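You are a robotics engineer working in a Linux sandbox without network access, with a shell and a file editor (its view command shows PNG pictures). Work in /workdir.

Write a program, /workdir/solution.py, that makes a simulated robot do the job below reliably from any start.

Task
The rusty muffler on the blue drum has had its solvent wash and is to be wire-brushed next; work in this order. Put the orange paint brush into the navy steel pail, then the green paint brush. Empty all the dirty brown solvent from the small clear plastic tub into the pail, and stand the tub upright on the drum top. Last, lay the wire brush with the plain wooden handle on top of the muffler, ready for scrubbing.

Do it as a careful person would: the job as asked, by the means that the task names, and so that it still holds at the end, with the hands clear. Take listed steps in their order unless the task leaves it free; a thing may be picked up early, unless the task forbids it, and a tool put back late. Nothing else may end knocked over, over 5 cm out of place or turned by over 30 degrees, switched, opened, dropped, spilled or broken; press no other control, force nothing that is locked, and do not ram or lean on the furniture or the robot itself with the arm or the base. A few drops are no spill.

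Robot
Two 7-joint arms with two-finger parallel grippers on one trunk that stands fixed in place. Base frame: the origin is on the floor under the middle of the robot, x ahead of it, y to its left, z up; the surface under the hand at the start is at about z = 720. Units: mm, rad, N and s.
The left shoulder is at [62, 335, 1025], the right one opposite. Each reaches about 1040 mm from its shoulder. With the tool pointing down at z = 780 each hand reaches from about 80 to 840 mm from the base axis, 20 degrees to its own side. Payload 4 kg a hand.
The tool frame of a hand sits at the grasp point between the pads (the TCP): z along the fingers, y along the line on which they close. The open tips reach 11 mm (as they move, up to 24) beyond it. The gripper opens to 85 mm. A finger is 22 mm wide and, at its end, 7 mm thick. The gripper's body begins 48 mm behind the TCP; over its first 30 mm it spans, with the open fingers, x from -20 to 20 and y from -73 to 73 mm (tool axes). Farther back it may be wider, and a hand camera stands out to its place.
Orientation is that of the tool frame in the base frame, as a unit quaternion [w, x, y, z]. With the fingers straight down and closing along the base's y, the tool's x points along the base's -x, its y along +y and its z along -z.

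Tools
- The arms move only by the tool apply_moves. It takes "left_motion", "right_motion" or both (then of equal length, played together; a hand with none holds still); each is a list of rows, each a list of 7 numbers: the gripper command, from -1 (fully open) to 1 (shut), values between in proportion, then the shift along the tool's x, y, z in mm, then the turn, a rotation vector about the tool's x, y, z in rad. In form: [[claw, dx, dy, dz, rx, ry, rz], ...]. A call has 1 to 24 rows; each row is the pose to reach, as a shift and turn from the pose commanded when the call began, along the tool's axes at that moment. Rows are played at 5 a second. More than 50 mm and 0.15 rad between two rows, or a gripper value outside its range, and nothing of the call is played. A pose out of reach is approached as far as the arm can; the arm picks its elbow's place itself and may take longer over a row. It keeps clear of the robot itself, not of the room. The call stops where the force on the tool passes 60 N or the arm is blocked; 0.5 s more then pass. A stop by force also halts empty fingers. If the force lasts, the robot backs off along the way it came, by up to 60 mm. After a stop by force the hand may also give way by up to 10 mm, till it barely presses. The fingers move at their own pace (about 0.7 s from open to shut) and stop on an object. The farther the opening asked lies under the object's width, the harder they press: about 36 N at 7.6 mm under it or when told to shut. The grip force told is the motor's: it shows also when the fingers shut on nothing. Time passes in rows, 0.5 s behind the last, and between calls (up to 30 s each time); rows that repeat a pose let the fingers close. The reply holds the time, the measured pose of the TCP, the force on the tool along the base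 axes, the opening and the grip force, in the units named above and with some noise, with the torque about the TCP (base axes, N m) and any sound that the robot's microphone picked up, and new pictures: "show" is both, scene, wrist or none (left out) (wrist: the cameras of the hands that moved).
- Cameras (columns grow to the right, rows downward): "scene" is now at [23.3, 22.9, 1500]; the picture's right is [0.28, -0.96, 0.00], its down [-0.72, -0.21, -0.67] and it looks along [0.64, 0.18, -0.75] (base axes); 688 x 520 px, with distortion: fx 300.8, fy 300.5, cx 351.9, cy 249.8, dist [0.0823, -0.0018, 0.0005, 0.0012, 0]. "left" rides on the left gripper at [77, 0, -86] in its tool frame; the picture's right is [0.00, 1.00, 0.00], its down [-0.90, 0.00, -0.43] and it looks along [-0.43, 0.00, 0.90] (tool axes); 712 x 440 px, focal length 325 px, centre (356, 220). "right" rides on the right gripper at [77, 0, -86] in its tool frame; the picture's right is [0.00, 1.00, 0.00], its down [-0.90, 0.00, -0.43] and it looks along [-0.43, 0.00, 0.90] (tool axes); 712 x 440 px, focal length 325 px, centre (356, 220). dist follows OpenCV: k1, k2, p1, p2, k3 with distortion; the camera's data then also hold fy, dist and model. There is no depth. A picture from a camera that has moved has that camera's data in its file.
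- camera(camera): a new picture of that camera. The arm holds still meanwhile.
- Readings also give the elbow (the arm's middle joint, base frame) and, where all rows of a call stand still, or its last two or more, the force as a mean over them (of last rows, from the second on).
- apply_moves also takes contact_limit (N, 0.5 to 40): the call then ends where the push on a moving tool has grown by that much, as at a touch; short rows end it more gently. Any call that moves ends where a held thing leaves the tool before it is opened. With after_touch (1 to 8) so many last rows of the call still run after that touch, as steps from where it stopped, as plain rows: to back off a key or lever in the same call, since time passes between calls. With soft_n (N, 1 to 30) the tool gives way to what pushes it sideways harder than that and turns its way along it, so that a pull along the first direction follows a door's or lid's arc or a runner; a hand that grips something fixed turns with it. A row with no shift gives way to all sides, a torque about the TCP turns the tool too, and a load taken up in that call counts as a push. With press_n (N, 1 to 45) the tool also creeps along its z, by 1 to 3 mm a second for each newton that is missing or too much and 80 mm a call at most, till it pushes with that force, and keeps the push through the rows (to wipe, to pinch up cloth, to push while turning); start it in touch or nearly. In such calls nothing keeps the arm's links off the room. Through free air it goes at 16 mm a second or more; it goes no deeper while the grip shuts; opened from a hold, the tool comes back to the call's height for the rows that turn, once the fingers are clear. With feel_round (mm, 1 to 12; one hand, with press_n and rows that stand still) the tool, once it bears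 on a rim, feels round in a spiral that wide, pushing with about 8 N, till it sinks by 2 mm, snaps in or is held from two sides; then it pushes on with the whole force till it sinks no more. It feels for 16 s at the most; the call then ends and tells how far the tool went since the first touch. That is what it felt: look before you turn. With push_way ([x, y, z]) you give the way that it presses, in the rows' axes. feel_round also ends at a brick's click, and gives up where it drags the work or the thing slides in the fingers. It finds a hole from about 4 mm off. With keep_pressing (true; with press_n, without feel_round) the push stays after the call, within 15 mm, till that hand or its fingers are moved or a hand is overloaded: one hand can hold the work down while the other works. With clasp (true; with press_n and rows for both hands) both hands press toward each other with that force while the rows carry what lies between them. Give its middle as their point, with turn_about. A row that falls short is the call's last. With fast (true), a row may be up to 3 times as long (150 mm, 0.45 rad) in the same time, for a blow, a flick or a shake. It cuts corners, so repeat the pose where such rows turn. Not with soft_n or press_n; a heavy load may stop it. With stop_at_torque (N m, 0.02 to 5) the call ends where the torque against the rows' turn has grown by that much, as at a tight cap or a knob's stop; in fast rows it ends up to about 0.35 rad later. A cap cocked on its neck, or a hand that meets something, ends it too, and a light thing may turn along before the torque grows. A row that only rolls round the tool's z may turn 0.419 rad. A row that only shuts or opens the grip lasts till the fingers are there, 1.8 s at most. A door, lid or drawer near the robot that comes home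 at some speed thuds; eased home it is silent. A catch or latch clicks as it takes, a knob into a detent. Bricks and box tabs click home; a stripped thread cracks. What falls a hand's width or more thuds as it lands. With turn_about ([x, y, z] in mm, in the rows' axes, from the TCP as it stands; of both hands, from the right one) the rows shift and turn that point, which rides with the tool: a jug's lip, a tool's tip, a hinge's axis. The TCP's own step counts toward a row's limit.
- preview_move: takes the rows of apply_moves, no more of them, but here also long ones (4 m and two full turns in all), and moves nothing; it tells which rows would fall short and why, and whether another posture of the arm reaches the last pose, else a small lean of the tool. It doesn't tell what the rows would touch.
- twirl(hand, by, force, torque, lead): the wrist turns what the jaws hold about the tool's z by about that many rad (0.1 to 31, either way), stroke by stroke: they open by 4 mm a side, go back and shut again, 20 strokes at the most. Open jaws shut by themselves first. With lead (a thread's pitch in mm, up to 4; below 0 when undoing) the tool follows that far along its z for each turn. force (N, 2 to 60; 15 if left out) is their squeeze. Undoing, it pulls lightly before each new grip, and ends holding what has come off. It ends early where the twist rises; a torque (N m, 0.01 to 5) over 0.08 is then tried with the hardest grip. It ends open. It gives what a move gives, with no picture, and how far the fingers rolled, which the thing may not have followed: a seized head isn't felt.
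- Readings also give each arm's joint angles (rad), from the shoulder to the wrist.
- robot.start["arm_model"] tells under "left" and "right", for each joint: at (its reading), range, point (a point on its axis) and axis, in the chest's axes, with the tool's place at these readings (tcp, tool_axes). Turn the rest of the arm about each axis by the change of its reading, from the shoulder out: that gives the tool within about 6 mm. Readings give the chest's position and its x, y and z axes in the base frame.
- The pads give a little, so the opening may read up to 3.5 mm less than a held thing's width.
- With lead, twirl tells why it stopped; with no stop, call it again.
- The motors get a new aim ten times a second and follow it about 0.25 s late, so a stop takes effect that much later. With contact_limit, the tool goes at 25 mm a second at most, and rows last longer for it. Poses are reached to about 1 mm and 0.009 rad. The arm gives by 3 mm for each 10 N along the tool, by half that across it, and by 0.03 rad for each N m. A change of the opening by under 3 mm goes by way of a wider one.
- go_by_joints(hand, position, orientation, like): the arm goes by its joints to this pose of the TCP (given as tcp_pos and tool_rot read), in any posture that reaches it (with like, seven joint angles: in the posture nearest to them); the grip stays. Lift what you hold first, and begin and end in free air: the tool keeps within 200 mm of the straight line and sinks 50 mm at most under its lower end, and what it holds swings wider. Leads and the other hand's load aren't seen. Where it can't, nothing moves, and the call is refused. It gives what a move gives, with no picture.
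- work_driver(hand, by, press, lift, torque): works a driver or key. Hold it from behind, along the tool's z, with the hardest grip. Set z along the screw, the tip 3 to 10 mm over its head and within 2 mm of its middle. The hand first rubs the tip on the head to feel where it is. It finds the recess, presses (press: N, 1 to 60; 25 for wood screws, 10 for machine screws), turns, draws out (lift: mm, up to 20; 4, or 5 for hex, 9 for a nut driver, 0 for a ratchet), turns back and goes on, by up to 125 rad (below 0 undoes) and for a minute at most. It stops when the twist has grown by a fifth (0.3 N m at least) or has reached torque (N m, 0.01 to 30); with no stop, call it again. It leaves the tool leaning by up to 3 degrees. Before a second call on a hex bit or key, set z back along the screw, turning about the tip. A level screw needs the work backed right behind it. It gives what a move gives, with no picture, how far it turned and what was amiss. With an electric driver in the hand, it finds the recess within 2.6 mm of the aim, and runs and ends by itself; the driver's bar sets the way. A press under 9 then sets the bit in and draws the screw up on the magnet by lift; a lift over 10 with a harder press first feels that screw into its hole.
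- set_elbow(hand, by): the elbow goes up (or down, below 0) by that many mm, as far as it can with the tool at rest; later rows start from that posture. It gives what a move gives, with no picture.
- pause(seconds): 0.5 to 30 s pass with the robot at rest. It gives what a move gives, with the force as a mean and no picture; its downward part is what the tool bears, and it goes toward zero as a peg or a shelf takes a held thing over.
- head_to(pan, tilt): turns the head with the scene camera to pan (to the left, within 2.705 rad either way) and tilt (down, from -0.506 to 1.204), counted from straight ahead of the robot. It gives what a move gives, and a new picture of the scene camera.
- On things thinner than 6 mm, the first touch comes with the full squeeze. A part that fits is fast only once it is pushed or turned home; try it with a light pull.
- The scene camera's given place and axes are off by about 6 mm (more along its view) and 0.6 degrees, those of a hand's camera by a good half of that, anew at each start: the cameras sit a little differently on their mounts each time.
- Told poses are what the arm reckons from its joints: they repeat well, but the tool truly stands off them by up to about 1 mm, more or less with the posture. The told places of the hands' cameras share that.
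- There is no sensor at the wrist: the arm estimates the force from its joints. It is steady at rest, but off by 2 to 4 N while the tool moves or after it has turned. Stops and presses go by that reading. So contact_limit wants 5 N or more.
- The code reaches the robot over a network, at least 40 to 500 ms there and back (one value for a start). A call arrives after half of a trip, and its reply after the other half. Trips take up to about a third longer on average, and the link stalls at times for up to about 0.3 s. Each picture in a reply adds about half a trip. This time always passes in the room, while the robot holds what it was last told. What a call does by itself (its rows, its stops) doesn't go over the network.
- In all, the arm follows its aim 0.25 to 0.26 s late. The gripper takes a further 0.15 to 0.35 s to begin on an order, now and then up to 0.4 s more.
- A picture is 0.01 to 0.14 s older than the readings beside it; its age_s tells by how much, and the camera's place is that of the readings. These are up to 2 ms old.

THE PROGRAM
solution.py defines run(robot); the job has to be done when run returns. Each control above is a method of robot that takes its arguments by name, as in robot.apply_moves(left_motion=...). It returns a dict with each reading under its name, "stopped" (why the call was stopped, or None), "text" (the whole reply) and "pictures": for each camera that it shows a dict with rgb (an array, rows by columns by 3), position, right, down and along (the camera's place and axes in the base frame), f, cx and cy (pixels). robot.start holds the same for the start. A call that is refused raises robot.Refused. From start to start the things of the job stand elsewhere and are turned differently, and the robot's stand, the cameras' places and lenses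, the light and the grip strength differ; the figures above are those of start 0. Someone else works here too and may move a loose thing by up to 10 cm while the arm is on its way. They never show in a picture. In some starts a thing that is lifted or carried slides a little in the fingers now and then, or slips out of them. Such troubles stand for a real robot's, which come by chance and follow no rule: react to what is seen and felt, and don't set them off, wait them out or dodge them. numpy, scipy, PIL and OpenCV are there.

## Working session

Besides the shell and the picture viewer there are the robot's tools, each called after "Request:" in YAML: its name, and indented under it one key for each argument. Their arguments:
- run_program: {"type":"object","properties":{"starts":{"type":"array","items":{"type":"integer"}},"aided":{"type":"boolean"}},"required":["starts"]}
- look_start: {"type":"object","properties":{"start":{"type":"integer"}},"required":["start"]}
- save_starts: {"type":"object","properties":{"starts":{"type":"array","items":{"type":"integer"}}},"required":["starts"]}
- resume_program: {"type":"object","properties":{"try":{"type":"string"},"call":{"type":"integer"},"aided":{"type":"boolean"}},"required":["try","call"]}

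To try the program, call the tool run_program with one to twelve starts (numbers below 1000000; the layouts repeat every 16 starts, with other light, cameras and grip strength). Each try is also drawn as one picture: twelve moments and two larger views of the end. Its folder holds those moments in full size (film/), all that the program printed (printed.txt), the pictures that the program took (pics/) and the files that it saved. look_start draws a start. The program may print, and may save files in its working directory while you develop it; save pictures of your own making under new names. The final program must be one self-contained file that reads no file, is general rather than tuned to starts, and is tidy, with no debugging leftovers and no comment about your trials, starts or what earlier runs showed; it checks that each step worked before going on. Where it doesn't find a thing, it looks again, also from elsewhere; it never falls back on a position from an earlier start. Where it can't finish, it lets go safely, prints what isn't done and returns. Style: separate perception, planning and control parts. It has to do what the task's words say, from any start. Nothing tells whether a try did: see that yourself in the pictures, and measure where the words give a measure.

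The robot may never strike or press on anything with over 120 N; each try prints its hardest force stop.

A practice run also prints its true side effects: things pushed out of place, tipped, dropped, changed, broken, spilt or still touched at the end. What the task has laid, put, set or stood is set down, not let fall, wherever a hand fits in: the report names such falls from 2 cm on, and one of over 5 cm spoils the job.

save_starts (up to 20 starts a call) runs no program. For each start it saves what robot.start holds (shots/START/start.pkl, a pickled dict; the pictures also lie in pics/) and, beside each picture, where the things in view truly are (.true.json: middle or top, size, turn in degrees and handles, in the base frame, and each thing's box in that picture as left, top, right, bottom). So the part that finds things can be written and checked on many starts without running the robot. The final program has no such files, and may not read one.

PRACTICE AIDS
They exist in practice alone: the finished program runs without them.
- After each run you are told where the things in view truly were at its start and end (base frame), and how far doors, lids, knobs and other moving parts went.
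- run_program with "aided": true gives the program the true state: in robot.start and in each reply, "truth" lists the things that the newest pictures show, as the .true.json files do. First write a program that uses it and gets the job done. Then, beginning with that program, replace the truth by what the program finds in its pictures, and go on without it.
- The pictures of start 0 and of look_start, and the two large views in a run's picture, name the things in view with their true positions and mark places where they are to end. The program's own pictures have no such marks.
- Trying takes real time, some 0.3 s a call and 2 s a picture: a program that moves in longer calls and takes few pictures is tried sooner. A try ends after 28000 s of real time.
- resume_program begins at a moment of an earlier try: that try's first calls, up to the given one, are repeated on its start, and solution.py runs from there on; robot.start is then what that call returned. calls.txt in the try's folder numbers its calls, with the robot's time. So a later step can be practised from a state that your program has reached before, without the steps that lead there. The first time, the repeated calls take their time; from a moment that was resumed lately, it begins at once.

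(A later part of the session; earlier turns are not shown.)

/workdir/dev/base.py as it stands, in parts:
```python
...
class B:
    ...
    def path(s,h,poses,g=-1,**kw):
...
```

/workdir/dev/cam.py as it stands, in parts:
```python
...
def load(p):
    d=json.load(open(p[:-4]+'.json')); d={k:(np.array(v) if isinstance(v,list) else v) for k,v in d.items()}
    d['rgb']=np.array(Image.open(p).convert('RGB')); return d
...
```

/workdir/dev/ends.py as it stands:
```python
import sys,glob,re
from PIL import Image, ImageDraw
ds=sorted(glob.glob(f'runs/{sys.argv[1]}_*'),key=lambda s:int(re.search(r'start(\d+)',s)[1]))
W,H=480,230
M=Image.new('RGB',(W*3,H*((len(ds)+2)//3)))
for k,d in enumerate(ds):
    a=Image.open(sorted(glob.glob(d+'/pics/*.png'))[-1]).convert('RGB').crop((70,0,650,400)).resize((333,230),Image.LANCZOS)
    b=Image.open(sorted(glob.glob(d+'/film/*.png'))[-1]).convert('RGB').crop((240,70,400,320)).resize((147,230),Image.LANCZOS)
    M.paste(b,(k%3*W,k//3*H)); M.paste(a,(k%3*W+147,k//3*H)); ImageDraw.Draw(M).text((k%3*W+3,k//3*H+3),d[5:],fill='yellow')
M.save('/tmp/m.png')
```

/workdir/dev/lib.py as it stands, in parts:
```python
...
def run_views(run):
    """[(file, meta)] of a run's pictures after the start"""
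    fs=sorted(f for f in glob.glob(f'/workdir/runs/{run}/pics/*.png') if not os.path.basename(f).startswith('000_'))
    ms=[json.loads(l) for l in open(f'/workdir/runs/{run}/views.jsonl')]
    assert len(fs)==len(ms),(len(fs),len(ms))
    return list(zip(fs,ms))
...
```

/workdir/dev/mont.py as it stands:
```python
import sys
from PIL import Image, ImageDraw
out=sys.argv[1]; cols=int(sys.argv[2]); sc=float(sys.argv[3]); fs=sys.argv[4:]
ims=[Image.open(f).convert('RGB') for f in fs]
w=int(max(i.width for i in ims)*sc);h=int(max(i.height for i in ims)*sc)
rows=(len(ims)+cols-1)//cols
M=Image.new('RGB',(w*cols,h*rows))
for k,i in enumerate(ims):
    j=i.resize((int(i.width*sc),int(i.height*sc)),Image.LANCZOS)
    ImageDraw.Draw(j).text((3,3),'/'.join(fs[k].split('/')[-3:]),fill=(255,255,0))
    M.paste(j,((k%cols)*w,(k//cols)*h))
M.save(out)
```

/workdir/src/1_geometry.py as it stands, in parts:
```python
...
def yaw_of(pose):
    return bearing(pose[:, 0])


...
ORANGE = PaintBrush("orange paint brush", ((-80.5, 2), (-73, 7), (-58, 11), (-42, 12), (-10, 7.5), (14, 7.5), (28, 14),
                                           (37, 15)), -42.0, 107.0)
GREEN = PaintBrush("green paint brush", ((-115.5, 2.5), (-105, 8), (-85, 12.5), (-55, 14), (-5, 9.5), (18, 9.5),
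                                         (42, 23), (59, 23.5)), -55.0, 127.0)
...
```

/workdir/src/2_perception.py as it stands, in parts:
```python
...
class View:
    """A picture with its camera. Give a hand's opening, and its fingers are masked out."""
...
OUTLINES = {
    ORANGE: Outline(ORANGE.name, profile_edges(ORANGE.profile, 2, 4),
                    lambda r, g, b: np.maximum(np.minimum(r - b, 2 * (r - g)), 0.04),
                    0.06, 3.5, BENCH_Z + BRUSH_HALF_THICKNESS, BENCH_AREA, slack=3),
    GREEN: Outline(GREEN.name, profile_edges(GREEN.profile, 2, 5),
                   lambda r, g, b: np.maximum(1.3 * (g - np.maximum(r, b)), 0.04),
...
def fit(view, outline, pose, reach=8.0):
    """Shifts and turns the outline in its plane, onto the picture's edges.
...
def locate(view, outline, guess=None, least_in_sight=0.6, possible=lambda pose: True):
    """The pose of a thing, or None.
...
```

Request:
run_program:
  starts: [4000,4001,4002,4003,4004,4005,4006,4007,4008,4009,4010,4011]

```text
start 4000: the program ran to its end; ended at 346 s after 145 calls; force stops 0; side effects: none; picture: runs/044_start4000/film.png
truly, at the start (base frame, mm): orange paint brush middle [550.0, -14.0, 726.0], turned -90.0 degrees; navy steel pail middle [411.0, 376.0, 795.0], turned -142.0 degrees; green paint brush middle [414.0, -25.0, 726.0], turned -126.0 degrees; clear plastic tub middle [926.0, -115.0, 749.0], turned -89.0 degrees; wooden wire brush middle [757.0, -110.0, 738.0], turned 62.0 degrees; rusty muffler middle [919.0, 136.0, 767.0], turned -66.0 degrees
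truly, at the end (base frame, mm): orange paint brush middle [411.0, 377.0, 753.0], turned -60.0 degrees; navy steel pail middle [411.0, 376.0, 795.0], turned -142.0 degrees; green paint brush middle [408.0, 371.0, 804.0], turned 30.0 degrees; clear plastic tub middle [933.0, -94.0, 749.0], turned -88.0 degrees; wooden wire brush middle [883.0, 97.0, 804.0], turned 33.0 degrees; rusty muffler middle [919.0, 136.0, 767.0], turned -66.0 degrees
Done.

start 4001: the program ran to its end; ended at 356 s after 138 calls; force stops 0; side effects: none; picture: runs/044_start4001/film.png
truly, at the start (base frame, mm): orange paint brush middle [473.0, -37.0, 726.0], turned -82.0 degrees; navy steel pail middle [347.0, 379.0, 795.0], turned 13.0 degrees; green paint brush middle [400.0, -22.0, 726.0], turned -90.0 degrees; clear plastic tub middle [876.0, -115.0, 749.0], turned -89.0 degrees; wooden wire brush middle [707.0, -110.0, 738.0], turned 62.0 degrees; rusty muffler middle [869.0, 136.0, 767.0], turned -66.0 degrees
truly, at the end (base frame, mm): orange paint brush middle [343.0, 379.0, 753.0], turned -88.0 degrees; navy steel pail middle [347.0, 379.0, 795.0], turned 13.0 degrees; green paint brush middle [341.0, 379.0, 804.0], turned -14.0 degrees; clear plastic tub middle [897.0, -104.0, 749.0], turned -88.0 degrees; wooden wire brush middle [846.0, 75.0, 804.0], turned 32.0 degrees; rusty muffler middle [869.0, 136.0, 767.0], turned -66.0 degrees; dirty old bolt middle [858.0, 338.0, 727.0], turned -70.0 degrees
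Done.

start 4002: the program ran to its end; ended at 369 s after 158 calls; force stops 0; side effects: none; picture: runs/044_start4002/film.png
truly, at the start (base frame, mm): orange paint brush middle [507.0, -112.0, 726.0], turned 107.0 degrees; navy steel pail middle [372.0, 306.0, 795.0], turned 171.0 degrees; green paint brush middle [340.0, -88.0, 726.0], turned -81.0 degrees; clear plastic tub middle [876.0, -165.0, 749.0], turned -89.0 degrees; wooden wire brush middle [707.0, -160.0, 738.0], turned 62.0 degrees; rusty muffler middle [869.0, 86.0, 767.0], turned -66.0 degrees
truly, at the end (base frame, mm): orange paint brush middle [368.0, 306.0, 753.0], turned -88.0 degrees; navy steel pail middle [372.0, 306.0, 795.0], turned 171.0 degrees; green paint brush middle [378.0, 306.0, 804.0], turned -165.0 degrees; clear plastic tub middle [904.0, -155.0, 749.0], turned -90.0 degrees; wooden wire brush middle [849.0, 23.0, 804.0], turned 42.0 degrees; rusty muffler middle [869.0, 86.0, 767.0], turned -66.0 degrees; dirty old bolt middle [858.0, 288.0, 727.0], turned -70.0 degrees
Trying again: the orange paint brush isn't where it was.
Done.

start 4003: the program ran to its end; ended at 325 s after 139 calls; force stops 0; side effects: none; picture: runs/044_start4003/film.png
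truly, at the start (base frame, mm): orange paint brush middle [500.0, 36.0, 726.0], turned -90.0 degrees; navy steel pail middle [412.0, 428.0, 795.0], turned 163.0 degrees; green paint brush middle [348.0, -10.0, 726.0], turned -137.0 degrees; clear plastic tub middle [876.0, -65.0, 749.0], turned -89.0 degrees; wooden wire brush middle [707.0, -60.0, 738.0], turned 62.0 degrees; rusty muffler middle [869.0, 186.0, 767.0], turned -66.0 degrees
truly, at the end (base frame, mm): orange paint brush middle [412.0, 430.0, 751.0], turned -61.0 degrees; navy steel pail middle [412.0, 428.0, 795.0], turned 163.0 degrees; green paint brush middle [407.0, 428.0, 804.0], turned 15.0 degrees; clear plastic tub middle [884.0, -43.0, 749.0], turned -88.0 degrees; wooden wire brush middle [848.0, 123.0, 803.0], turned 34.0 degrees; rusty muffler middle [869.0, 186.0, 767.0], turned -66.0 degrees; dirty old bolt middle [858.0, 388.0, 727.0], turned -70.0 degrees
Done.

start 4004: the program ran to its end; ended at 376 s after 141 calls; force stops 0; side effects: none; picture: runs/044_start4004/film.png
truly, at the start (base frame, mm): orange paint brush middle [476.0, 82.0, 726.0], turned -93.0 degrees; navy steel pail middle [376.0, 344.0, 795.0], turned 104.0 degrees; green paint brush middle [352.0, -29.0, 726.0], turned -104.0 degrees; clear plastic tub middle [876.0, -65.0, 749.0], turned -89.0 degrees; wooden wire brush middle [707.0, -60.0, 738.0], turned 62.0 degrees; rusty muffler middle [869.0, 186.0, 767.0], turned -66.0 degrees
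truly, at the end (base frame, mm): orange paint brush middle [374.0, 342.0, 753.0], turned -43.0 degrees; navy steel pail middle [376.0, 344.0, 795.0], turned 104.0 degrees; green paint brush middle [372.0, 340.0, 804.0], turned 30.0 degrees; clear plastic tub middle [884.0, -42.0, 749.0], turned -88.0 degrees; wooden wire brush middle [844.0, 127.0, 804.0], turned 31.0 degrees; rusty muffler middle [869.0, 186.0, 767.0], turned -66.0 degrees; dirty old bolt middle [858.0, 388.0, 727.0], turned -70.0 degrees
Done.

start 4005: the program ran to its end; ended at 381 s after 159 calls; force stops 0; side effects: none; picture: runs/044_start4005/film.png
truly, at the start (base frame, mm): orange paint brush middle [517.0, -15.0, 726.0], turned -107.0 degrees; navy steel pail middle [466.0, 328.0, 795.0], turned -33.0 degrees; green paint brush middle [416.0, -83.0, 726.0], turned -99.0 degrees; clear plastic tub middle [926.0, -114.0, 749.0], turned -89.0 degrees; wooden wire brush middle [757.0, -110.0, 738.0], turned 62.0 degrees; rusty muffler middle [919.0, 136.0, 767.0], turned -66.0 degrees
truly, at the end (base frame, mm): orange paint brush middle [467.0, 330.0, 751.0], turned -77.0 degrees; navy steel pail middle [466.0, 328.0, 795.0], turned -33.0 degrees; green paint brush middle [471.0, 330.0, 804.0], turned -151.0 degrees; clear plastic tub middle [925.0, -93.0, 749.0], turned -89.0 degrees; wooden wire brush middle [900.0, 71.0, 804.0], turned 43.0 degrees; rusty muffler middle [919.0, 136.0, 767.0], turned -66.0 degrees; dirty old bolt middle [908.0, 338.0, 727.0], turned -70.0 degrees; dirty old bolt middle [938.0, 367.0, 727.0], turned -8.0 degrees
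Trying again: the orange paint brush isn't where it was.
Done.

start 4006: the program ran to its end; ended at 337 s after 140 calls; force stops 0; side effects: none; picture: runs/044_start4006/film.png
truly, at the start (base frame, mm): orange paint brush middle [550.0, 67.0, 726.0], turned 78.0 degrees; navy steel pail middle [435.0, 330.0, 795.0], turned -118.0 degrees; green paint brush middle [453.0, -78.0, 726.0], turned -86.0 degrees; clear plastic tub middle [926.0, -114.0, 749.0], turned -89.0 degrees; wooden wire brush middle [757.0, -110.0, 738.0], turned 62.0 degrees; rusty muffler middle [919.0, 136.0, 767.0], turned -66.0 degrees
truly, at the end (base frame, mm): orange paint brush middle [432.0, 331.0, 753.0], turned 72.0 degrees; navy steel pail middle [435.0, 330.0, 795.0], turned -118.0 degrees; green paint brush middle [430.0, 330.0, 804.0], turned -16.0 degrees; clear plastic tub middle [946.0, -103.0, 749.0], turned -88.0 degrees; wooden wire brush middle [897.0, 71.0, 804.0], turned 41.0 degrees; rusty muffler middle [919.0, 136.0, 767.0], turned -66.0 degrees; dirty old bolt middle [908.0, 338.0, 727.0], turned -70.0 degrees; dirty old bolt middle [938.0, 367.0, 727.0], turned -8.0 degrees
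Done.

start 4007: the program ran to its end; ended at 344 s after 144 calls; force stops 0; side effects: none; picture: runs/044_start4007/film.png
truly, at the start (base frame, mm): orange paint brush middle [312.0, -40.0, 726.0], turned 90.0 degrees; navy steel pail middle [383.0, 301.0, 795.0], turned -80.0 degrees; green paint brush middle [451.0, -60.0, 726.0], turned 70.0 degrees; clear plastic tub middle [876.0, -115.0, 749.0], turned -89.0 degrees; wooden wire brush middle [707.0, -110.0, 738.0], turned 62.0 degrees; rusty muffler middle [869.0, 136.0, 767.0], turned -66.0 degrees
truly, at the end (base frame, mm): orange paint brush middle [380.0, 304.0, 753.0], turned 42.0 degrees; navy steel pail middle [383.0, 301.0, 795.0], turned -80.0 degrees; green paint brush middle [380.0, 305.0, 804.0], turned -45.0 degrees; clear plastic tub middle [883.0, -94.0, 749.0], turned -88.0 degrees; wooden wire brush middle [846.0, 75.0, 804.0], turned 32.0 degrees; rusty muffler middle [869.0, 136.0, 767.0], turned -66.0 degrees; dirty old bolt middle [858.0, 338.0, 727.0], turned -70.0 degrees
Done.

start 4008: the program ran to its end; ended at 351 s after 142 calls; force stops 0; side effects: none; picture: runs/044_start4008/film.png
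truly, at the start (base frame, mm): orange paint brush middle [516.0, 45.0, 726.0], turned -94.0 degrees; navy steel pail middle [413.0, 348.0, 795.0], turned -75.0 degrees; green paint brush middle [400.0, -21.0, 726.0], turned -90.0 degrees; clear plastic tub middle [876.0, -114.0, 749.0], turned -89.0 degrees; wooden wire brush middle [707.0, -110.0, 738.0], turned 62.0 degrees; rusty muffler middle [869.0, 136.0, 767.0], turned -66.0 degrees
truly, at the end (base frame, mm): orange paint brush middle [413.0, 349.0, 753.0], turned -61.0 degrees; navy steel pail middle [413.0, 348.0, 795.0], turned -75.0 degrees; green paint brush middle [410.0, 343.0, 804.0], turned 30.0 degrees; clear plastic tub middle [906.0, -105.0, 749.0], turned -89.0 degrees; wooden wire brush middle [847.0, 76.0, 803.0], turned 32.0 degrees; rusty muffler middle [869.0, 136.0, 767.0], turned -65.0 degrees; dirty old bolt middle [858.0, 338.0, 727.0], turned -70.0 degrees
Done.

start 4009: the program ran to its end; ended at 370 s after 140 calls; force stops 0; side effects: none; picture: runs/044_start4009/film.png
truly, at the start (base frame, mm): orange paint brush middle [523.0, -56.0, 726.0], turned 74.0 degrees; navy steel pail middle [418.0, 276.0, 795.0], turned -105.0 degrees; green paint brush middle [395.0, -72.0, 726.0], turned -101.0 degrees; clear plastic tub middle [926.0, -115.0, 749.0], turned -89.0 degrees; wooden wire brush middle [757.0, -110.0, 738.0], turned 62.0 degrees; rusty muffler middle [919.0, 136.0, 767.0], turned -66.0 degrees
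truly, at the end (base frame, mm): orange paint brush middle [419.0, 277.0, 751.0], turned -104.0 degrees; navy steel pail middle [418.0, 276.0, 795.0], turned -105.0 degrees; green paint brush middle [414.0, 280.0, 804.0], turned -30.0 degrees; clear plastic tub middle [933.0, -94.0, 749.0], turned -88.0 degrees; wooden wire brush middle [899.0, 70.0, 804.0], turned 42.0 degrees; rusty muffler middle [919.0, 136.0, 767.0], turned -66.0 degrees; dirty old bolt middle [908.0, 338.0, 727.0], turned -70.0 degrees; dirty old bolt middle [938.0, 367.0, 727.0], turned -8.0 degrees
Done.

start 4010: the program ran to its end; ended at 356 s after 139 calls; force stops 0; side effects: none; picture: runs/044_start4010/film.png
truly, at the start (base frame, mm): orange paint brush middle [550.0, -14.0, 726.0], turned -90.0 degrees; navy steel pail middle [448.0, 253.0, 795.0], turned 94.0 degrees; green paint brush middle [415.0, -74.0, 726.0], turned -124.0 degrees; clear plastic tub middle [926.0, -115.0, 749.0], turned -89.0 degrees; wooden wire brush middle [757.0, -110.0, 738.0], turned 62.0 degrees; rusty muffler middle [919.0, 136.0, 767.0], turned -66.0 degrees
truly, at the end (base frame, mm): orange paint brush middle [447.0, 254.0, 752.0], turned -88.0 degrees; navy steel pail middle [448.0, 253.0, 795.0], turned 94.0 degrees; green paint brush middle [443.0, 255.0, 804.0], turned -14.0 degrees; clear plastic tub middle [938.0, -94.0, 749.0], turned -88.0 degrees; wooden wire brush middle [898.0, 69.0, 804.0], turned 42.0 degrees; rusty muffler middle [919.0, 136.0, 767.0], turned -66.0 degrees; dirty old bolt middle [908.0, 338.0, 727.0], turned -70.0 degrees; dirty old bolt middle [938.0, 367.0, 727.0], turned -8.0 degrees
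Done.

start 4011: the program ran to its end; ended at 333 s after 153 calls; force stops 0; side effects: none; picture: runs/044_start4011/film.png
truly, at the start (base frame, mm): orange paint brush middle [500.0, -14.0, 726.0], turned -90.0 degrees; navy steel pail middle [347.0, 184.0, 795.0], turned 94.0 degrees; green paint brush middle [350.0, -36.0, 726.0], turned -21.0 degrees; clear plastic tub middle [876.0, -115.0, 749.0], turned -89.0 degrees; wooden wire brush middle [707.0, -110.0, 738.0], turned 62.0 degrees; rusty muffler middle [869.0, 136.0, 767.0], turned -66.0 degrees
truly, at the end (base frame, mm): orange paint brush middle [344.0, 182.0, 753.0], turned -44.0 degrees; navy steel pail middle [346.0, 183.0, 795.0], turned 94.0 degrees; green paint brush middle [348.0, 187.0, 804.0], turned -120.0 degrees; clear plastic tub middle [886.0, -91.0, 749.0], turned -89.0 degrees; wooden wire brush middle [846.0, 75.0, 804.0], turned 32.0 degrees; rusty muffler middle [869.0, 136.0, 767.0], turned -66.0 degrees; dirty old bolt middle [858.0, 338.0, 727.0], turned -70.0 degrees
Trying again: the orange paint brush isn't where it was.
Done.
```

```bash
cd /workdir && python3 dev/ends.py 044
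```

```text
(no output)
```

View /tmp/m.png

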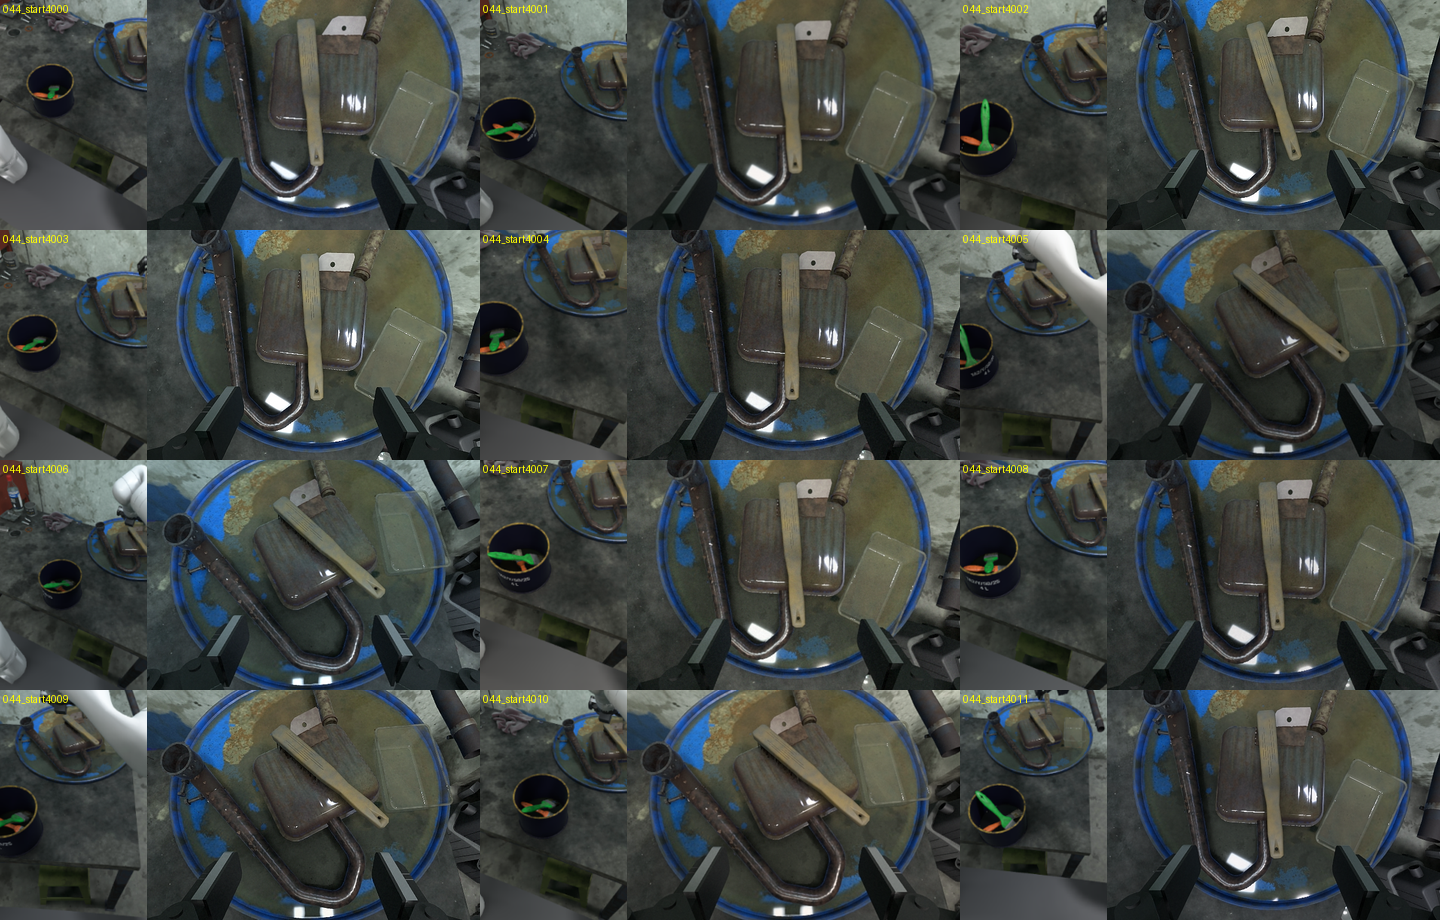

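View /workdir/runs/044_start4011/film.png

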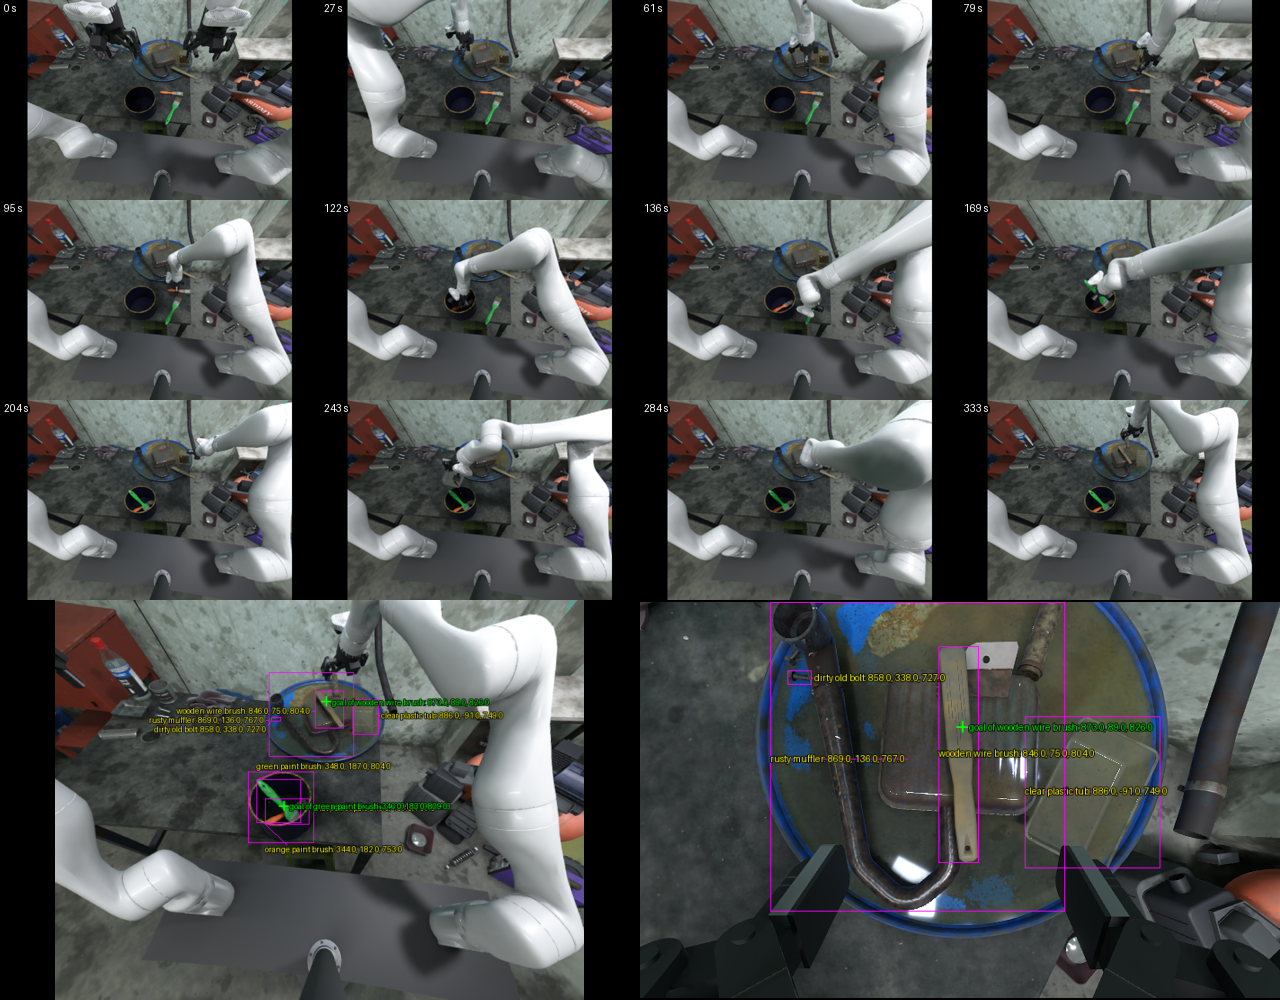

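```bash
cd /workdir/dev && cat > t36.py <<'E'
from lib import *
from dataclasses import replace
o=OUTLINES[GREEN if sys.argv[1]=='g' else ORANGE]
for run in sys.argv[3:]:
    print(run); last=None
    for f in sorted(glob.glob(f'/workdir/runs/{run}/pics/*.png'))[7:int(sys.argv[2])]:
        if 'scene' in f: continue
        v=View(load(f)); p=locate(v,replace(o,enough=0.65),None,0.5)
        if p is not None: print('  ',os.path.basename(f),p[:2,3],round(yaw_of(p)),'share %.2f'%np.divide(*fit(v,o,p)[:0:-1]))
E
python3 t36.py o 18 044_start4002 044_start4005 044_start4011
```

```text
044_start4002
   016_right.png [ 508.3 -125.8] 107 share 0.96
   019_right.png [ 511.2 -119.6] 107 share 0.96
   021_right.png [ 516.9 -125.9] 107 share 0.96
   029_right.png [ 514.7 -128.8] 107 share 0.96
   032_right.png [ 514.7 -130. ] 107 share 0.96
   044_left.png [ 453.2 -103.3] 109 share 0.96
   051_right.png [ 453.9 -114.8] 109 share 0.96
   053_right.png [ 453.6 -115.5] 109 share 0.94
044_start4005
   018_right.png [523.    1.1] -107 share 0.99
   021_right.png [522.5  -2.1] -107 share 0.97
   023_right.png [520.5  -1.3] -107 share 0.99
   030_left.png [521.2  -4. ] -107 share 1.00
   032_left.png [520.9  -4.3] -107 share 1.00
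   035_left.png [501.  -75.6] -106 share 0.91
   043_left.png [495.6 -71.2] -105 share 1.00
   048_left.png [501.7 -75.7] -105 share 1.00
   050_left.png [501.4 -76. ] -105 share 1.00
044_start4011
   018_right.png [499.3   3.5] -90 share 1.00
   021_right.png [503.1   5.2] -90 share 1.00
   023_right.png [502.7   0.2] -90 share 1.00
   028_right.png [496.6   1.6] -90 share 1.00
   031_right.png [513.2 -38.5] -90 share 1.00
   036_right.png [522.5 -62.9] -90 share 1.00
   042_right.png [524.1 -56.9] -90 share 1.00
   048_right.png [522.9 -58.8] -90 share 1.00
   051_right.png [522.8 -59.2] -90 share 1.00
```

Request:
run_program:
  starts: [4012,4013,4014,4015,5008,5009,5010,5011,5012,5013,5014,5015]

```text
start 4012: the program ran to its end; ended at 398 s after 169 calls; force stops 0; side effects: none; picture: runs/045_start4012/film.png
truly, at the start (base frame, mm): orange paint brush middle [500.0, -14.0, 726.0], turned -90.0 degrees; navy steel pail middle [405.0, 245.0, 795.0], turned 46.0 degrees; green paint brush middle [350.0, -83.0, 726.0], turned 28.0 degrees; clear plastic tub middle [876.0, -114.0, 749.0], turned -89.0 degrees; wooden wire brush middle [707.0, -110.0, 738.0], turned 62.0 degrees; rusty muffler middle [869.0, 136.0, 767.0], turned -66.0 degrees
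truly, at the end (base frame, mm): orange paint brush middle [406.0, 247.0, 753.0], turned -61.0 degrees; navy steel pail middle [405.0, 245.0, 795.0], turned 46.0 degrees; green paint brush middle [401.0, 242.0, 804.0], turned 15.0 degrees; clear plastic tub middle [896.0, -105.0, 749.0], turned -89.0 degrees; wooden wire brush middle [847.0, 74.0, 804.0], turned 32.0 degrees; rusty muffler middle [869.0, 136.0, 767.0], turned -65.0 degrees; dirty old bolt middle [858.0, 338.0, 727.0], turned -70.0 degrees
Trying again: it slipped out of the fingers.
Done.

start 4013: the program ran to its end; ended at 327 s after 137 calls; force stops 0; side effects: none; picture: runs/045_start4013/film.png
truly, at the start (base frame, mm): orange paint brush middle [500.0, -14.0, 726.0], turned -90.0 degrees; navy steel pail middle [361.0, 271.0, 795.0], turned 72.0 degrees; green paint brush middle [415.0, -38.0, 726.0], turned 108.0 degrees; clear plastic tub middle [876.0, -115.0, 749.0], turned -89.0 degrees; wooden wire brush middle [707.0, -110.0, 738.0], turned 62.0 degrees; rusty muffler middle [869.0, 136.0, 767.0], turned -66.0 degrees
truly, at the end (base frame, mm): orange paint brush middle [360.0, 271.0, 752.0], turned -43.0 degrees; navy steel pail middle [361.0, 270.0, 795.0], turned 72.0 degrees; green paint brush middle [364.0, 275.0, 804.0], turned -120.0 degrees; clear plastic tub middle [898.0, -105.0, 749.0], turned -88.0 degrees; wooden wire brush middle [847.0, 77.0, 803.0], turned 32.0 degrees; rusty muffler middle [869.0, 136.0, 767.0], turned -66.0 degrees; dirty old bolt middle [858.0, 338.0, 727.0], turned -70.0 degrees
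Done.

start 4014: the program ran to its end; ended at 333 s after 137 calls; force stops 0; side effects: none; picture: runs/045_start4014/film.png
truly, at the start (base frame, mm): orange paint brush middle [487.0, -88.0, 726.0], turned -81.0 degrees; navy steel pail middle [377.0, 314.0, 795.0], turned -117.0 degrees; green paint brush middle [320.0, 5.0, 726.0], turned 75.0 degrees; clear plastic tub middle [876.0, -115.0, 749.0], turned -89.0 degrees; wooden wire brush middle [707.0, -110.0, 738.0], turned 62.0 degrees; rusty muffler middle [869.0, 136.0, 767.0], turned -66.0 degrees
truly, at the end (base frame, mm): orange paint brush middle [378.0, 314.0, 753.0], turned -61.0 degrees; navy steel pail middle [377.0, 314.0, 795.0], turned -117.0 degrees; green paint brush middle [372.0, 311.0, 804.0], turned 16.0 degrees; clear plastic tub middle [897.0, -106.0, 749.0], turned -88.0 degrees; wooden wire brush middle [843.0, 75.0, 804.0], turned 32.0 degrees; rusty muffler middle [869.0, 136.0, 767.0], turned -66.0 degrees; dirty old bolt middle [858.0, 338.0, 727.0], turned -70.0 degrees
Done.

start 4015: the program ran to its end; ended at 347 s after 136 calls; force stops 0; side effects: none; picture: runs/045_start4015/film.png
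truly, at the start (base frame, mm): orange paint brush middle [447.0, -41.0, 726.0], turned -81.0 degrees; navy steel pail middle [400.0, 259.0, 795.0], turned -87.0 degrees; green paint brush middle [335.0, -53.0, 726.0], turned -83.0 degrees; clear plastic tub middle [876.0, -115.0, 749.0], turned -89.0 degrees; wooden wire brush middle [707.0, -110.0, 738.0], turned 62.0 degrees; rusty muffler middle [869.0, 136.0, 767.0], turned -66.0 degrees
truly, at the end (base frame, mm): orange paint brush middle [403.0, 262.0, 752.0], turned -62.0 degrees; navy steel pail middle [400.0, 259.0, 795.0], turned -87.0 degrees; green paint brush middle [405.0, 261.0, 804.0], turned -150.0 degrees; clear plastic tub middle [882.0, -93.0, 749.0], turned -88.0 degrees; wooden wire brush middle [845.0, 74.0, 804.0], turned 33.0 degrees; rusty muffler middle [869.0, 136.0, 767.0], turned -66.0 degrees; dirty old bolt middle [858.0, 338.0, 727.0], turned -70.0 degrees
Done.

start 5008: the program ran to its end; ended at 453 s after 185 calls; force stops 0; side effects: wire brush on the floor; picture: runs/045_start5008/film.png
truly, at the start (base frame, mm): orange paint brush middle [550.0, -14.0, 726.0], turned -90.0 degrees; navy steel pail middle [411.0, 376.0, 795.0], turned -142.0 degrees; green paint brush middle [414.0, -25.0, 726.0], turned -126.0 degrees; clear plastic tub middle [926.0, -115.0, 749.0], turned -89.0 degrees; wooden wire brush middle [757.0, -110.0, 738.0], turned 62.0 degrees; rusty muffler middle [919.0, 136.0, 767.0], turned -66.0 degrees
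truly, at the end (base frame, mm): orange paint brush middle [407.0, 377.0, 753.0], turned 73.0 degrees; navy steel pail middle [411.0, 376.0, 795.0], turned -142.0 degrees; green paint brush middle [406.0, 378.0, 804.0], turned -15.0 degrees; clear plastic tub middle [947.0, -107.0, 749.0], turned -88.0 degrees; wooden wire brush middle [977.0, -337.0, 18.0], turned -12.0 degrees; rusty muffler middle [919.0, 136.0, 767.0], turned -66.0 degrees
Trying again: it slipped out of the fingers.
Trying again: it slipped out of the fingers.
Stopped: the wire brush can't be found. Not done: lay the wire brush on the muffler.

start 5009: the program ran to its end; ended at 373 s after 138 calls; force stops 0; side effects: none; picture: runs/045_start5009/film.png
truly, at the start (base frame, mm): orange paint brush middle [473.0, -37.0, 726.0], turned -82.0 degrees; navy steel pail middle [347.0, 379.0, 795.0], turned 13.0 degrees; green paint brush middle [400.0, -22.0, 726.0], turned -90.0 degrees; clear plastic tub middle [876.0, -115.0, 749.0], turned -89.0 degrees; wooden wire brush middle [707.0, -110.0, 738.0], turned 62.0 degrees; rusty muffler middle [869.0, 136.0, 767.0], turned -66.0 degrees
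truly, at the end (base frame, mm): orange paint brush middle [341.0, 379.0, 753.0], turned -87.0 degrees; navy steel pail middle [347.0, 379.0, 795.0], turned 13.0 degrees; green paint brush middle [342.0, 379.0, 804.0], turned -14.0 degrees; clear plastic tub middle [897.0, -105.0, 749.0], turned -88.0 degrees; wooden wire brush middle [845.0, 77.0, 804.0], turned 33.0 degrees; rusty muffler middle [869.0, 136.0, 767.0], turned -66.0 degrees; dirty old bolt middle [858.0, 338.0, 727.0], turned -70.0 degrees
Done.

start 5010: the program ran to its end; ended at 311 s after 139 calls; force stops 0; side effects: none; picture: runs/045_start5010/film.png
truly, at the start (base frame, mm): orange paint brush middle [507.0, -112.0, 726.0], turned 107.0 degrees; navy steel pail middle [372.0, 306.0, 795.0], turned 171.0 degrees; green paint brush middle [340.0, -88.0, 726.0], turned -81.0 degrees; clear plastic tub middle [876.0, -165.0, 749.0], turned -89.0 degrees; wooden wire brush middle [707.0, -160.0, 738.0], turned 62.0 degrees; rusty muffler middle [869.0, 86.0, 767.0], turned -66.0 degrees
truly, at the end (base frame, mm): orange paint brush middle [370.0, 306.0, 753.0], turned -89.0 degrees; navy steel pail middle [371.0, 306.0, 795.0], turned 171.0 degrees; green paint brush middle [377.0, 307.0, 804.0], turned -166.0 degrees; clear plastic tub middle [884.0, -142.0, 749.0], turned -88.0 degrees; wooden wire brush middle [850.0, 22.0, 804.0], turned 42.0 degrees; rusty muffler middle [869.0, 86.0, 767.0], turned -66.0 degrees; dirty old bolt middle [858.0, 288.0, 727.0], turned -70.0 degrees
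Done.

start 5011: the program ran to its end; ended at 327 s after 142 calls; force stops 0; side effects: none; picture: runs/045_start5011/film.png
truly, at the start (base frame, mm): orange paint brush middle [500.0, 36.0, 726.0], turned -90.0 degrees; navy steel pail middle [412.0, 428.0, 795.0], turned 163.0 degrees; green paint brush middle [348.0, -10.0, 726.0], turned -137.0 degrees; clear plastic tub middle [876.0, -65.0, 749.0], turned -89.0 degrees; wooden wire brush middle [707.0, -60.0, 738.0], turned 62.0 degrees; rusty muffler middle [869.0, 186.0, 767.0], turned -66.0 degrees
truly, at the end (base frame, mm): orange paint brush middle [411.0, 429.0, 751.0], turned -62.0 degrees; navy steel pail middle [412.0, 428.0, 795.0], turned 163.0 degrees; green paint brush middle [407.0, 428.0, 804.0], turned 15.0 degrees; clear plastic tub middle [896.0, -54.0, 749.0], turned -89.0 degrees; wooden wire brush middle [840.0, 147.0, 804.0], turned 33.0 degrees; rusty muffler middle [869.0, 186.0, 767.0], turned -66.0 degrees; dirty old bolt middle [858.0, 388.0, 727.0], turned -70.0 degrees
Done.

start 5012: the program ran to its end; ended at 380 s after 153 calls; force stops 0; side effects: none; picture: runs/045_start5012/film.png
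truly, at the start (base frame, mm): orange paint brush middle [476.0, 82.0, 726.0], turned -93.0 degrees; navy steel pail middle [376.0, 344.0, 795.0], turned 104.0 degrees; green paint brush middle [352.0, -29.0, 726.0], turned -104.0 degrees; clear plastic tub middle [876.0, -65.0, 749.0], turned -89.0 degrees; wooden wire brush middle [707.0, -60.0, 738.0], turned 62.0 degrees; rusty muffler middle [869.0, 186.0, 767.0], turned -66.0 degrees
truly, at the end (base frame, mm): orange paint brush middle [377.0, 342.0, 753.0], turned 45.0 degrees; navy steel pail middle [376.0, 344.0, 795.0], turned 104.0 degrees; green paint brush middle [371.0, 347.0, 804.0], turned -31.0 degrees; clear plastic tub middle [885.0, -44.0, 749.0], turned -88.0 degrees; wooden wire brush middle [844.0, 125.0, 804.0], turned 32.0 degrees; rusty muffler middle [869.0, 186.0, 767.0], turned -66.0 degrees; dirty old bolt middle [858.0, 388.0, 727.0], turned -70.0 degrees
Trying again: the fingers met something at the orange paint brush.
Done.

start 5013: the program ran to its end; ended at 334 s after 142 calls; force stops 0; side effects: none; picture: runs/045_start5013/film.png
truly, at the start (base frame, mm): orange paint brush middle [517.0, -15.0, 726.0], turned -107.0 degrees; navy steel pail middle [466.0, 328.0, 795.0], turned -33.0 degrees; green paint brush middle [416.0, -83.0, 726.0], turned -99.0 degrees; clear plastic tub middle [926.0, -115.0, 749.0], turned -89.0 degrees; wooden wire brush middle [757.0, -110.0, 738.0], turned 62.0 degrees; rusty muffler middle [919.0, 136.0, 767.0], turned -66.0 degrees
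truly, at the end (base frame, mm): orange paint brush middle [468.0, 330.0, 752.0], turned -76.0 degrees; navy steel pail middle [466.0, 328.0, 795.0], turned -33.0 degrees; green paint brush middle [470.0, 333.0, 804.0], turned -150.0 degrees; clear plastic tub middle [935.0, -93.0, 749.0], turned -88.0 degrees; wooden wire brush middle [900.0, 72.0, 804.0], turned 42.0 degrees; rusty muffler middle [919.0, 136.0, 767.0], turned -66.0 degrees; dirty old bolt middle [908.0, 338.0, 727.0], turned -70.0 degrees; dirty old bolt middle [938.0, 367.0, 727.0], turned -8.0 degrees
Done.

start 5014: the program ran to its end; ended at 344 s after 143 calls; force stops 0; side effects: none; picture: runs/045_start5014/film.png
truly, at the start (base frame, mm): orange paint brush middle [550.0, 67.0, 726.0], turned 78.0 degrees; navy steel pail middle [435.0, 330.0, 795.0], turned -118.0 degrees; green paint brush middle [453.0, -78.0, 726.0], turned -86.0 degrees; clear plastic tub middle [926.0, -114.0, 749.0], turned -89.0 degrees; wooden wire brush middle [757.0, -110.0, 738.0], turned 62.0 degrees; rusty muffler middle [919.0, 136.0, 767.0], turned -66.0 degrees
truly, at the end (base frame, mm): orange paint brush middle [432.0, 330.0, 753.0], turned 72.0 degrees; navy steel pail middle [435.0, 330.0, 795.0], turned -118.0 degrees; green paint brush middle [430.0, 331.0, 804.0], turned -15.0 degrees; clear plastic tub middle [945.0, -103.0, 749.0], turned -88.0 degrees; wooden wire brush middle [898.0, 70.0, 804.0], turned 42.0 degrees; rusty muffler middle [919.0, 136.0, 767.0], turned -66.0 degrees; dirty old bolt middle [908.0, 338.0, 727.0], turned -70.0 degrees; dirty old bolt middle [938.0, 367.0, 727.0], turned -8.0 degrees
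Done.

start 5015: the program ran to its end; ended at 352 s after 140 calls; force stops 0; side effects: none; picture: runs/045_start5015/film.png
truly, at the start (base frame, mm): orange paint brush middle [312.0, -40.0, 726.0], turned 90.0 degrees; navy steel pail middle [383.0, 301.0, 795.0], turned -80.0 degrees; green paint brush middle [451.0, -60.0, 726.0], turned 70.0 degrees; clear plastic tub middle [876.0, -115.0, 749.0], turned -89.0 degrees; wooden wire brush middle [707.0, -110.0, 738.0], turned 62.0 degrees; rusty muffler middle [869.0, 136.0, 767.0], turned -66.0 degrees
truly, at the end (base frame, mm): orange paint brush middle [381.0, 303.0, 753.0], turned 43.0 degrees; navy steel pail middle [383.0, 301.0, 795.0], turned -80.0 degrees; green paint brush middle [379.0, 304.0, 804.0], turned -45.0 degrees; clear plastic tub middle [896.0, -105.0, 749.0], turned -88.0 degrees; wooden wire brush middle [845.0, 74.0, 804.0], turned 32.0 degrees; rusty muffler middle [869.0, 136.0, 767.0], turned -66.0 degrees; dirty old bolt middle [858.0, 338.0, 727.0], turned -70.0 degrees
Done.
```

```bash
cd /workdir && python3 dev/ends.py 045; cp /tmp/m.png /tmp/ends45.png; sed -n '118,172p' runs/045_start5008/calls.txt | cut -c1-170; ls runs/045_start5008/pics/*.png | tail -22 | xargs -n1 basename | tr '\n' ' '
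```

```text
118 307.5 s apply_moves
119 311.7 s apply_moves
120 315.9 s apply_moves
121 319.0 s apply_moves
122 321.2 s apply_moves
123 326.0 s apply_moves
124 330.0 s apply_moves
125 334.7 s apply_moves
126 337.3 s apply_moves
127 341.1 s apply_moves
128 343.9 s apply_moves
129 345.3 s apply_moves
130 346.9 s apply_moves
131 348.7 s apply_moves
132 350.8 s apply_moves
133 353.0 s go_by_joints
134 354.8 s apply_moves
135 354.9 s camera
136 357.7 s go_by_joints
137 358.7 s apply_moves
138 359.0 s camera
139 360.7 s apply_moves
140 360.8 s camera
141 363.9 s apply_moves
142 370.9 s go_by_joints
143 372.7 s apply_moves
144 374.3 s apply_moves
145 374.4 s camera
146 376.1 s apply_moves
147 376.3 s camera
148 379.7 s apply_moves
149 382.9 s apply_moves
150 383.0 s camera
151 384.6 s apply_moves
152 386.3 s apply_moves
153 387.3 s apply_moves
154 390.0 s apply_moves
155 391.4 s apply_moves
156 393.4 s apply_moves
157 400.7 s go_by_joints
158 401.7 s apply_moves
159 403.9 s apply_moves
160 404.0 s camera
161 405.7 s apply_moves
162 409.5 s go_by_joints
163 410.5 s apply_moves
164 410.6 s camera
165 413.1 s apply_moves
166 415.1 s go_by_joints
167 416.4 s apply_moves
168 416.5 s camera
169 419.6 s go_by_joints
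170 419.7 s camera
171 424.9 s go_by_joints
172 425.9 s apply_moves
110_left.png 113_left.png 121_left.png 125_right.png 129_right.png 131_right.png 135_right.png 143_right.png 165_right.png 168_right.png 170_right.png 176_right.png 178_right.png 181_right.png 192_right.png 196_right.png 201_right.png 203_right.png 206_right.png 211_left.png 215_right.png 218_right.png 
```

View /tmp/ends45.png

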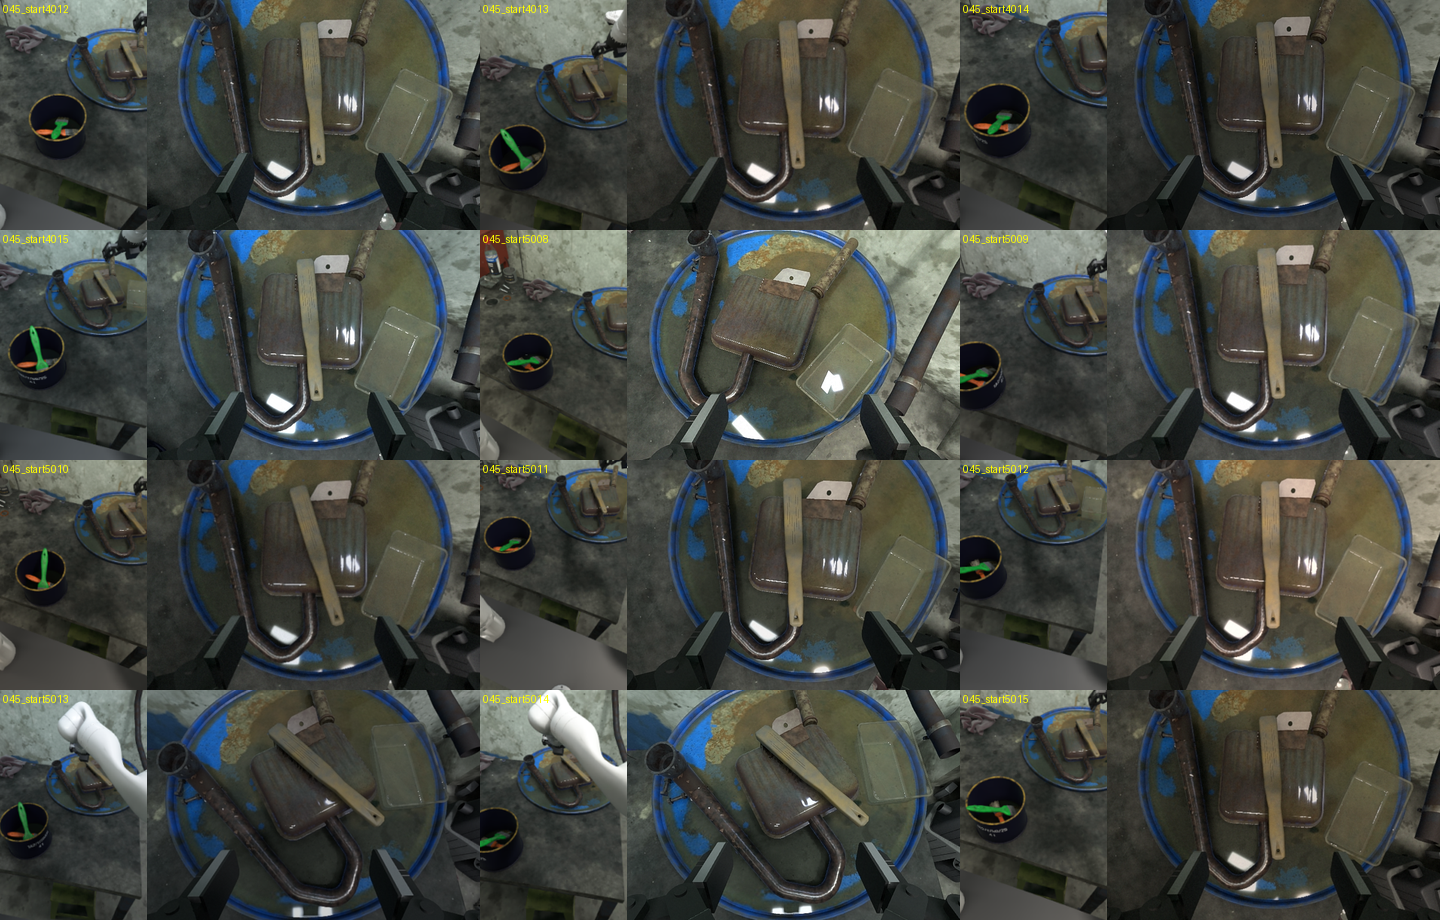

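```bash
cd /workdir/runs/045_start5008 && ls film; python3 ../../dev/mont.py /tmp/m.png 3 0.68 pics/165_right.png pics/168_right.png pics/176_right.png pics/178_right.png pics/181_right.png pics/192_right.png; for n in 176 178 181; do python3 -c "
import json;d=json.load(open('pics/${n}_right.json'));print(d.get('position'),d.get('along'))"; done; cd ..; grep -l "slipped" 0*/printed.txt | wc -l;  grep -c "slipped" $(grep -l "slipped" 0*/printed.txt) | tr '\n' ' '
```

```text
00_0s.png
01_28s.png
02_50s.png
03_80s.png
04_108s.png
05_139s.png
06_177s.png
07_214s.png
08_263s.png
09_330s.png
10_391s.png
11_453s.png
[707.7, -205.5, 982.3] [0.1532, 0.2933, -0.9437]
[724.0, -172.1, 917.1] [0.1549, 0.2865, -0.9454]
[735.4, -151.2, 872.0] [0.1552, 0.2861, -0.9455]
21
008_start4/printed.txt:1 008_start5/printed.txt:1 009_start10/printed.txt:1 009_start11/printed.txt:1 009_start3/printed.txt:1 009_start5/printed.txt:1 010_start6/printed.txt:1 011_start6/printed.txt:1 013_start19/printed.txt:1 013_start20/printed.txt:2 017_start28/printed.txt:1 018_start37/printed.txt:1 019_start105/printed.txt:1 019_start108/printed.txt:1 019_start109/printed.txt:1 019_start111/printed.txt:1 034_start51/printed.txt:1 039_start116/printed.txt:1 039_start120/printed.txt:1 045_start4012/printed.txt:1 045_start5008/printed.txt:2 
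```

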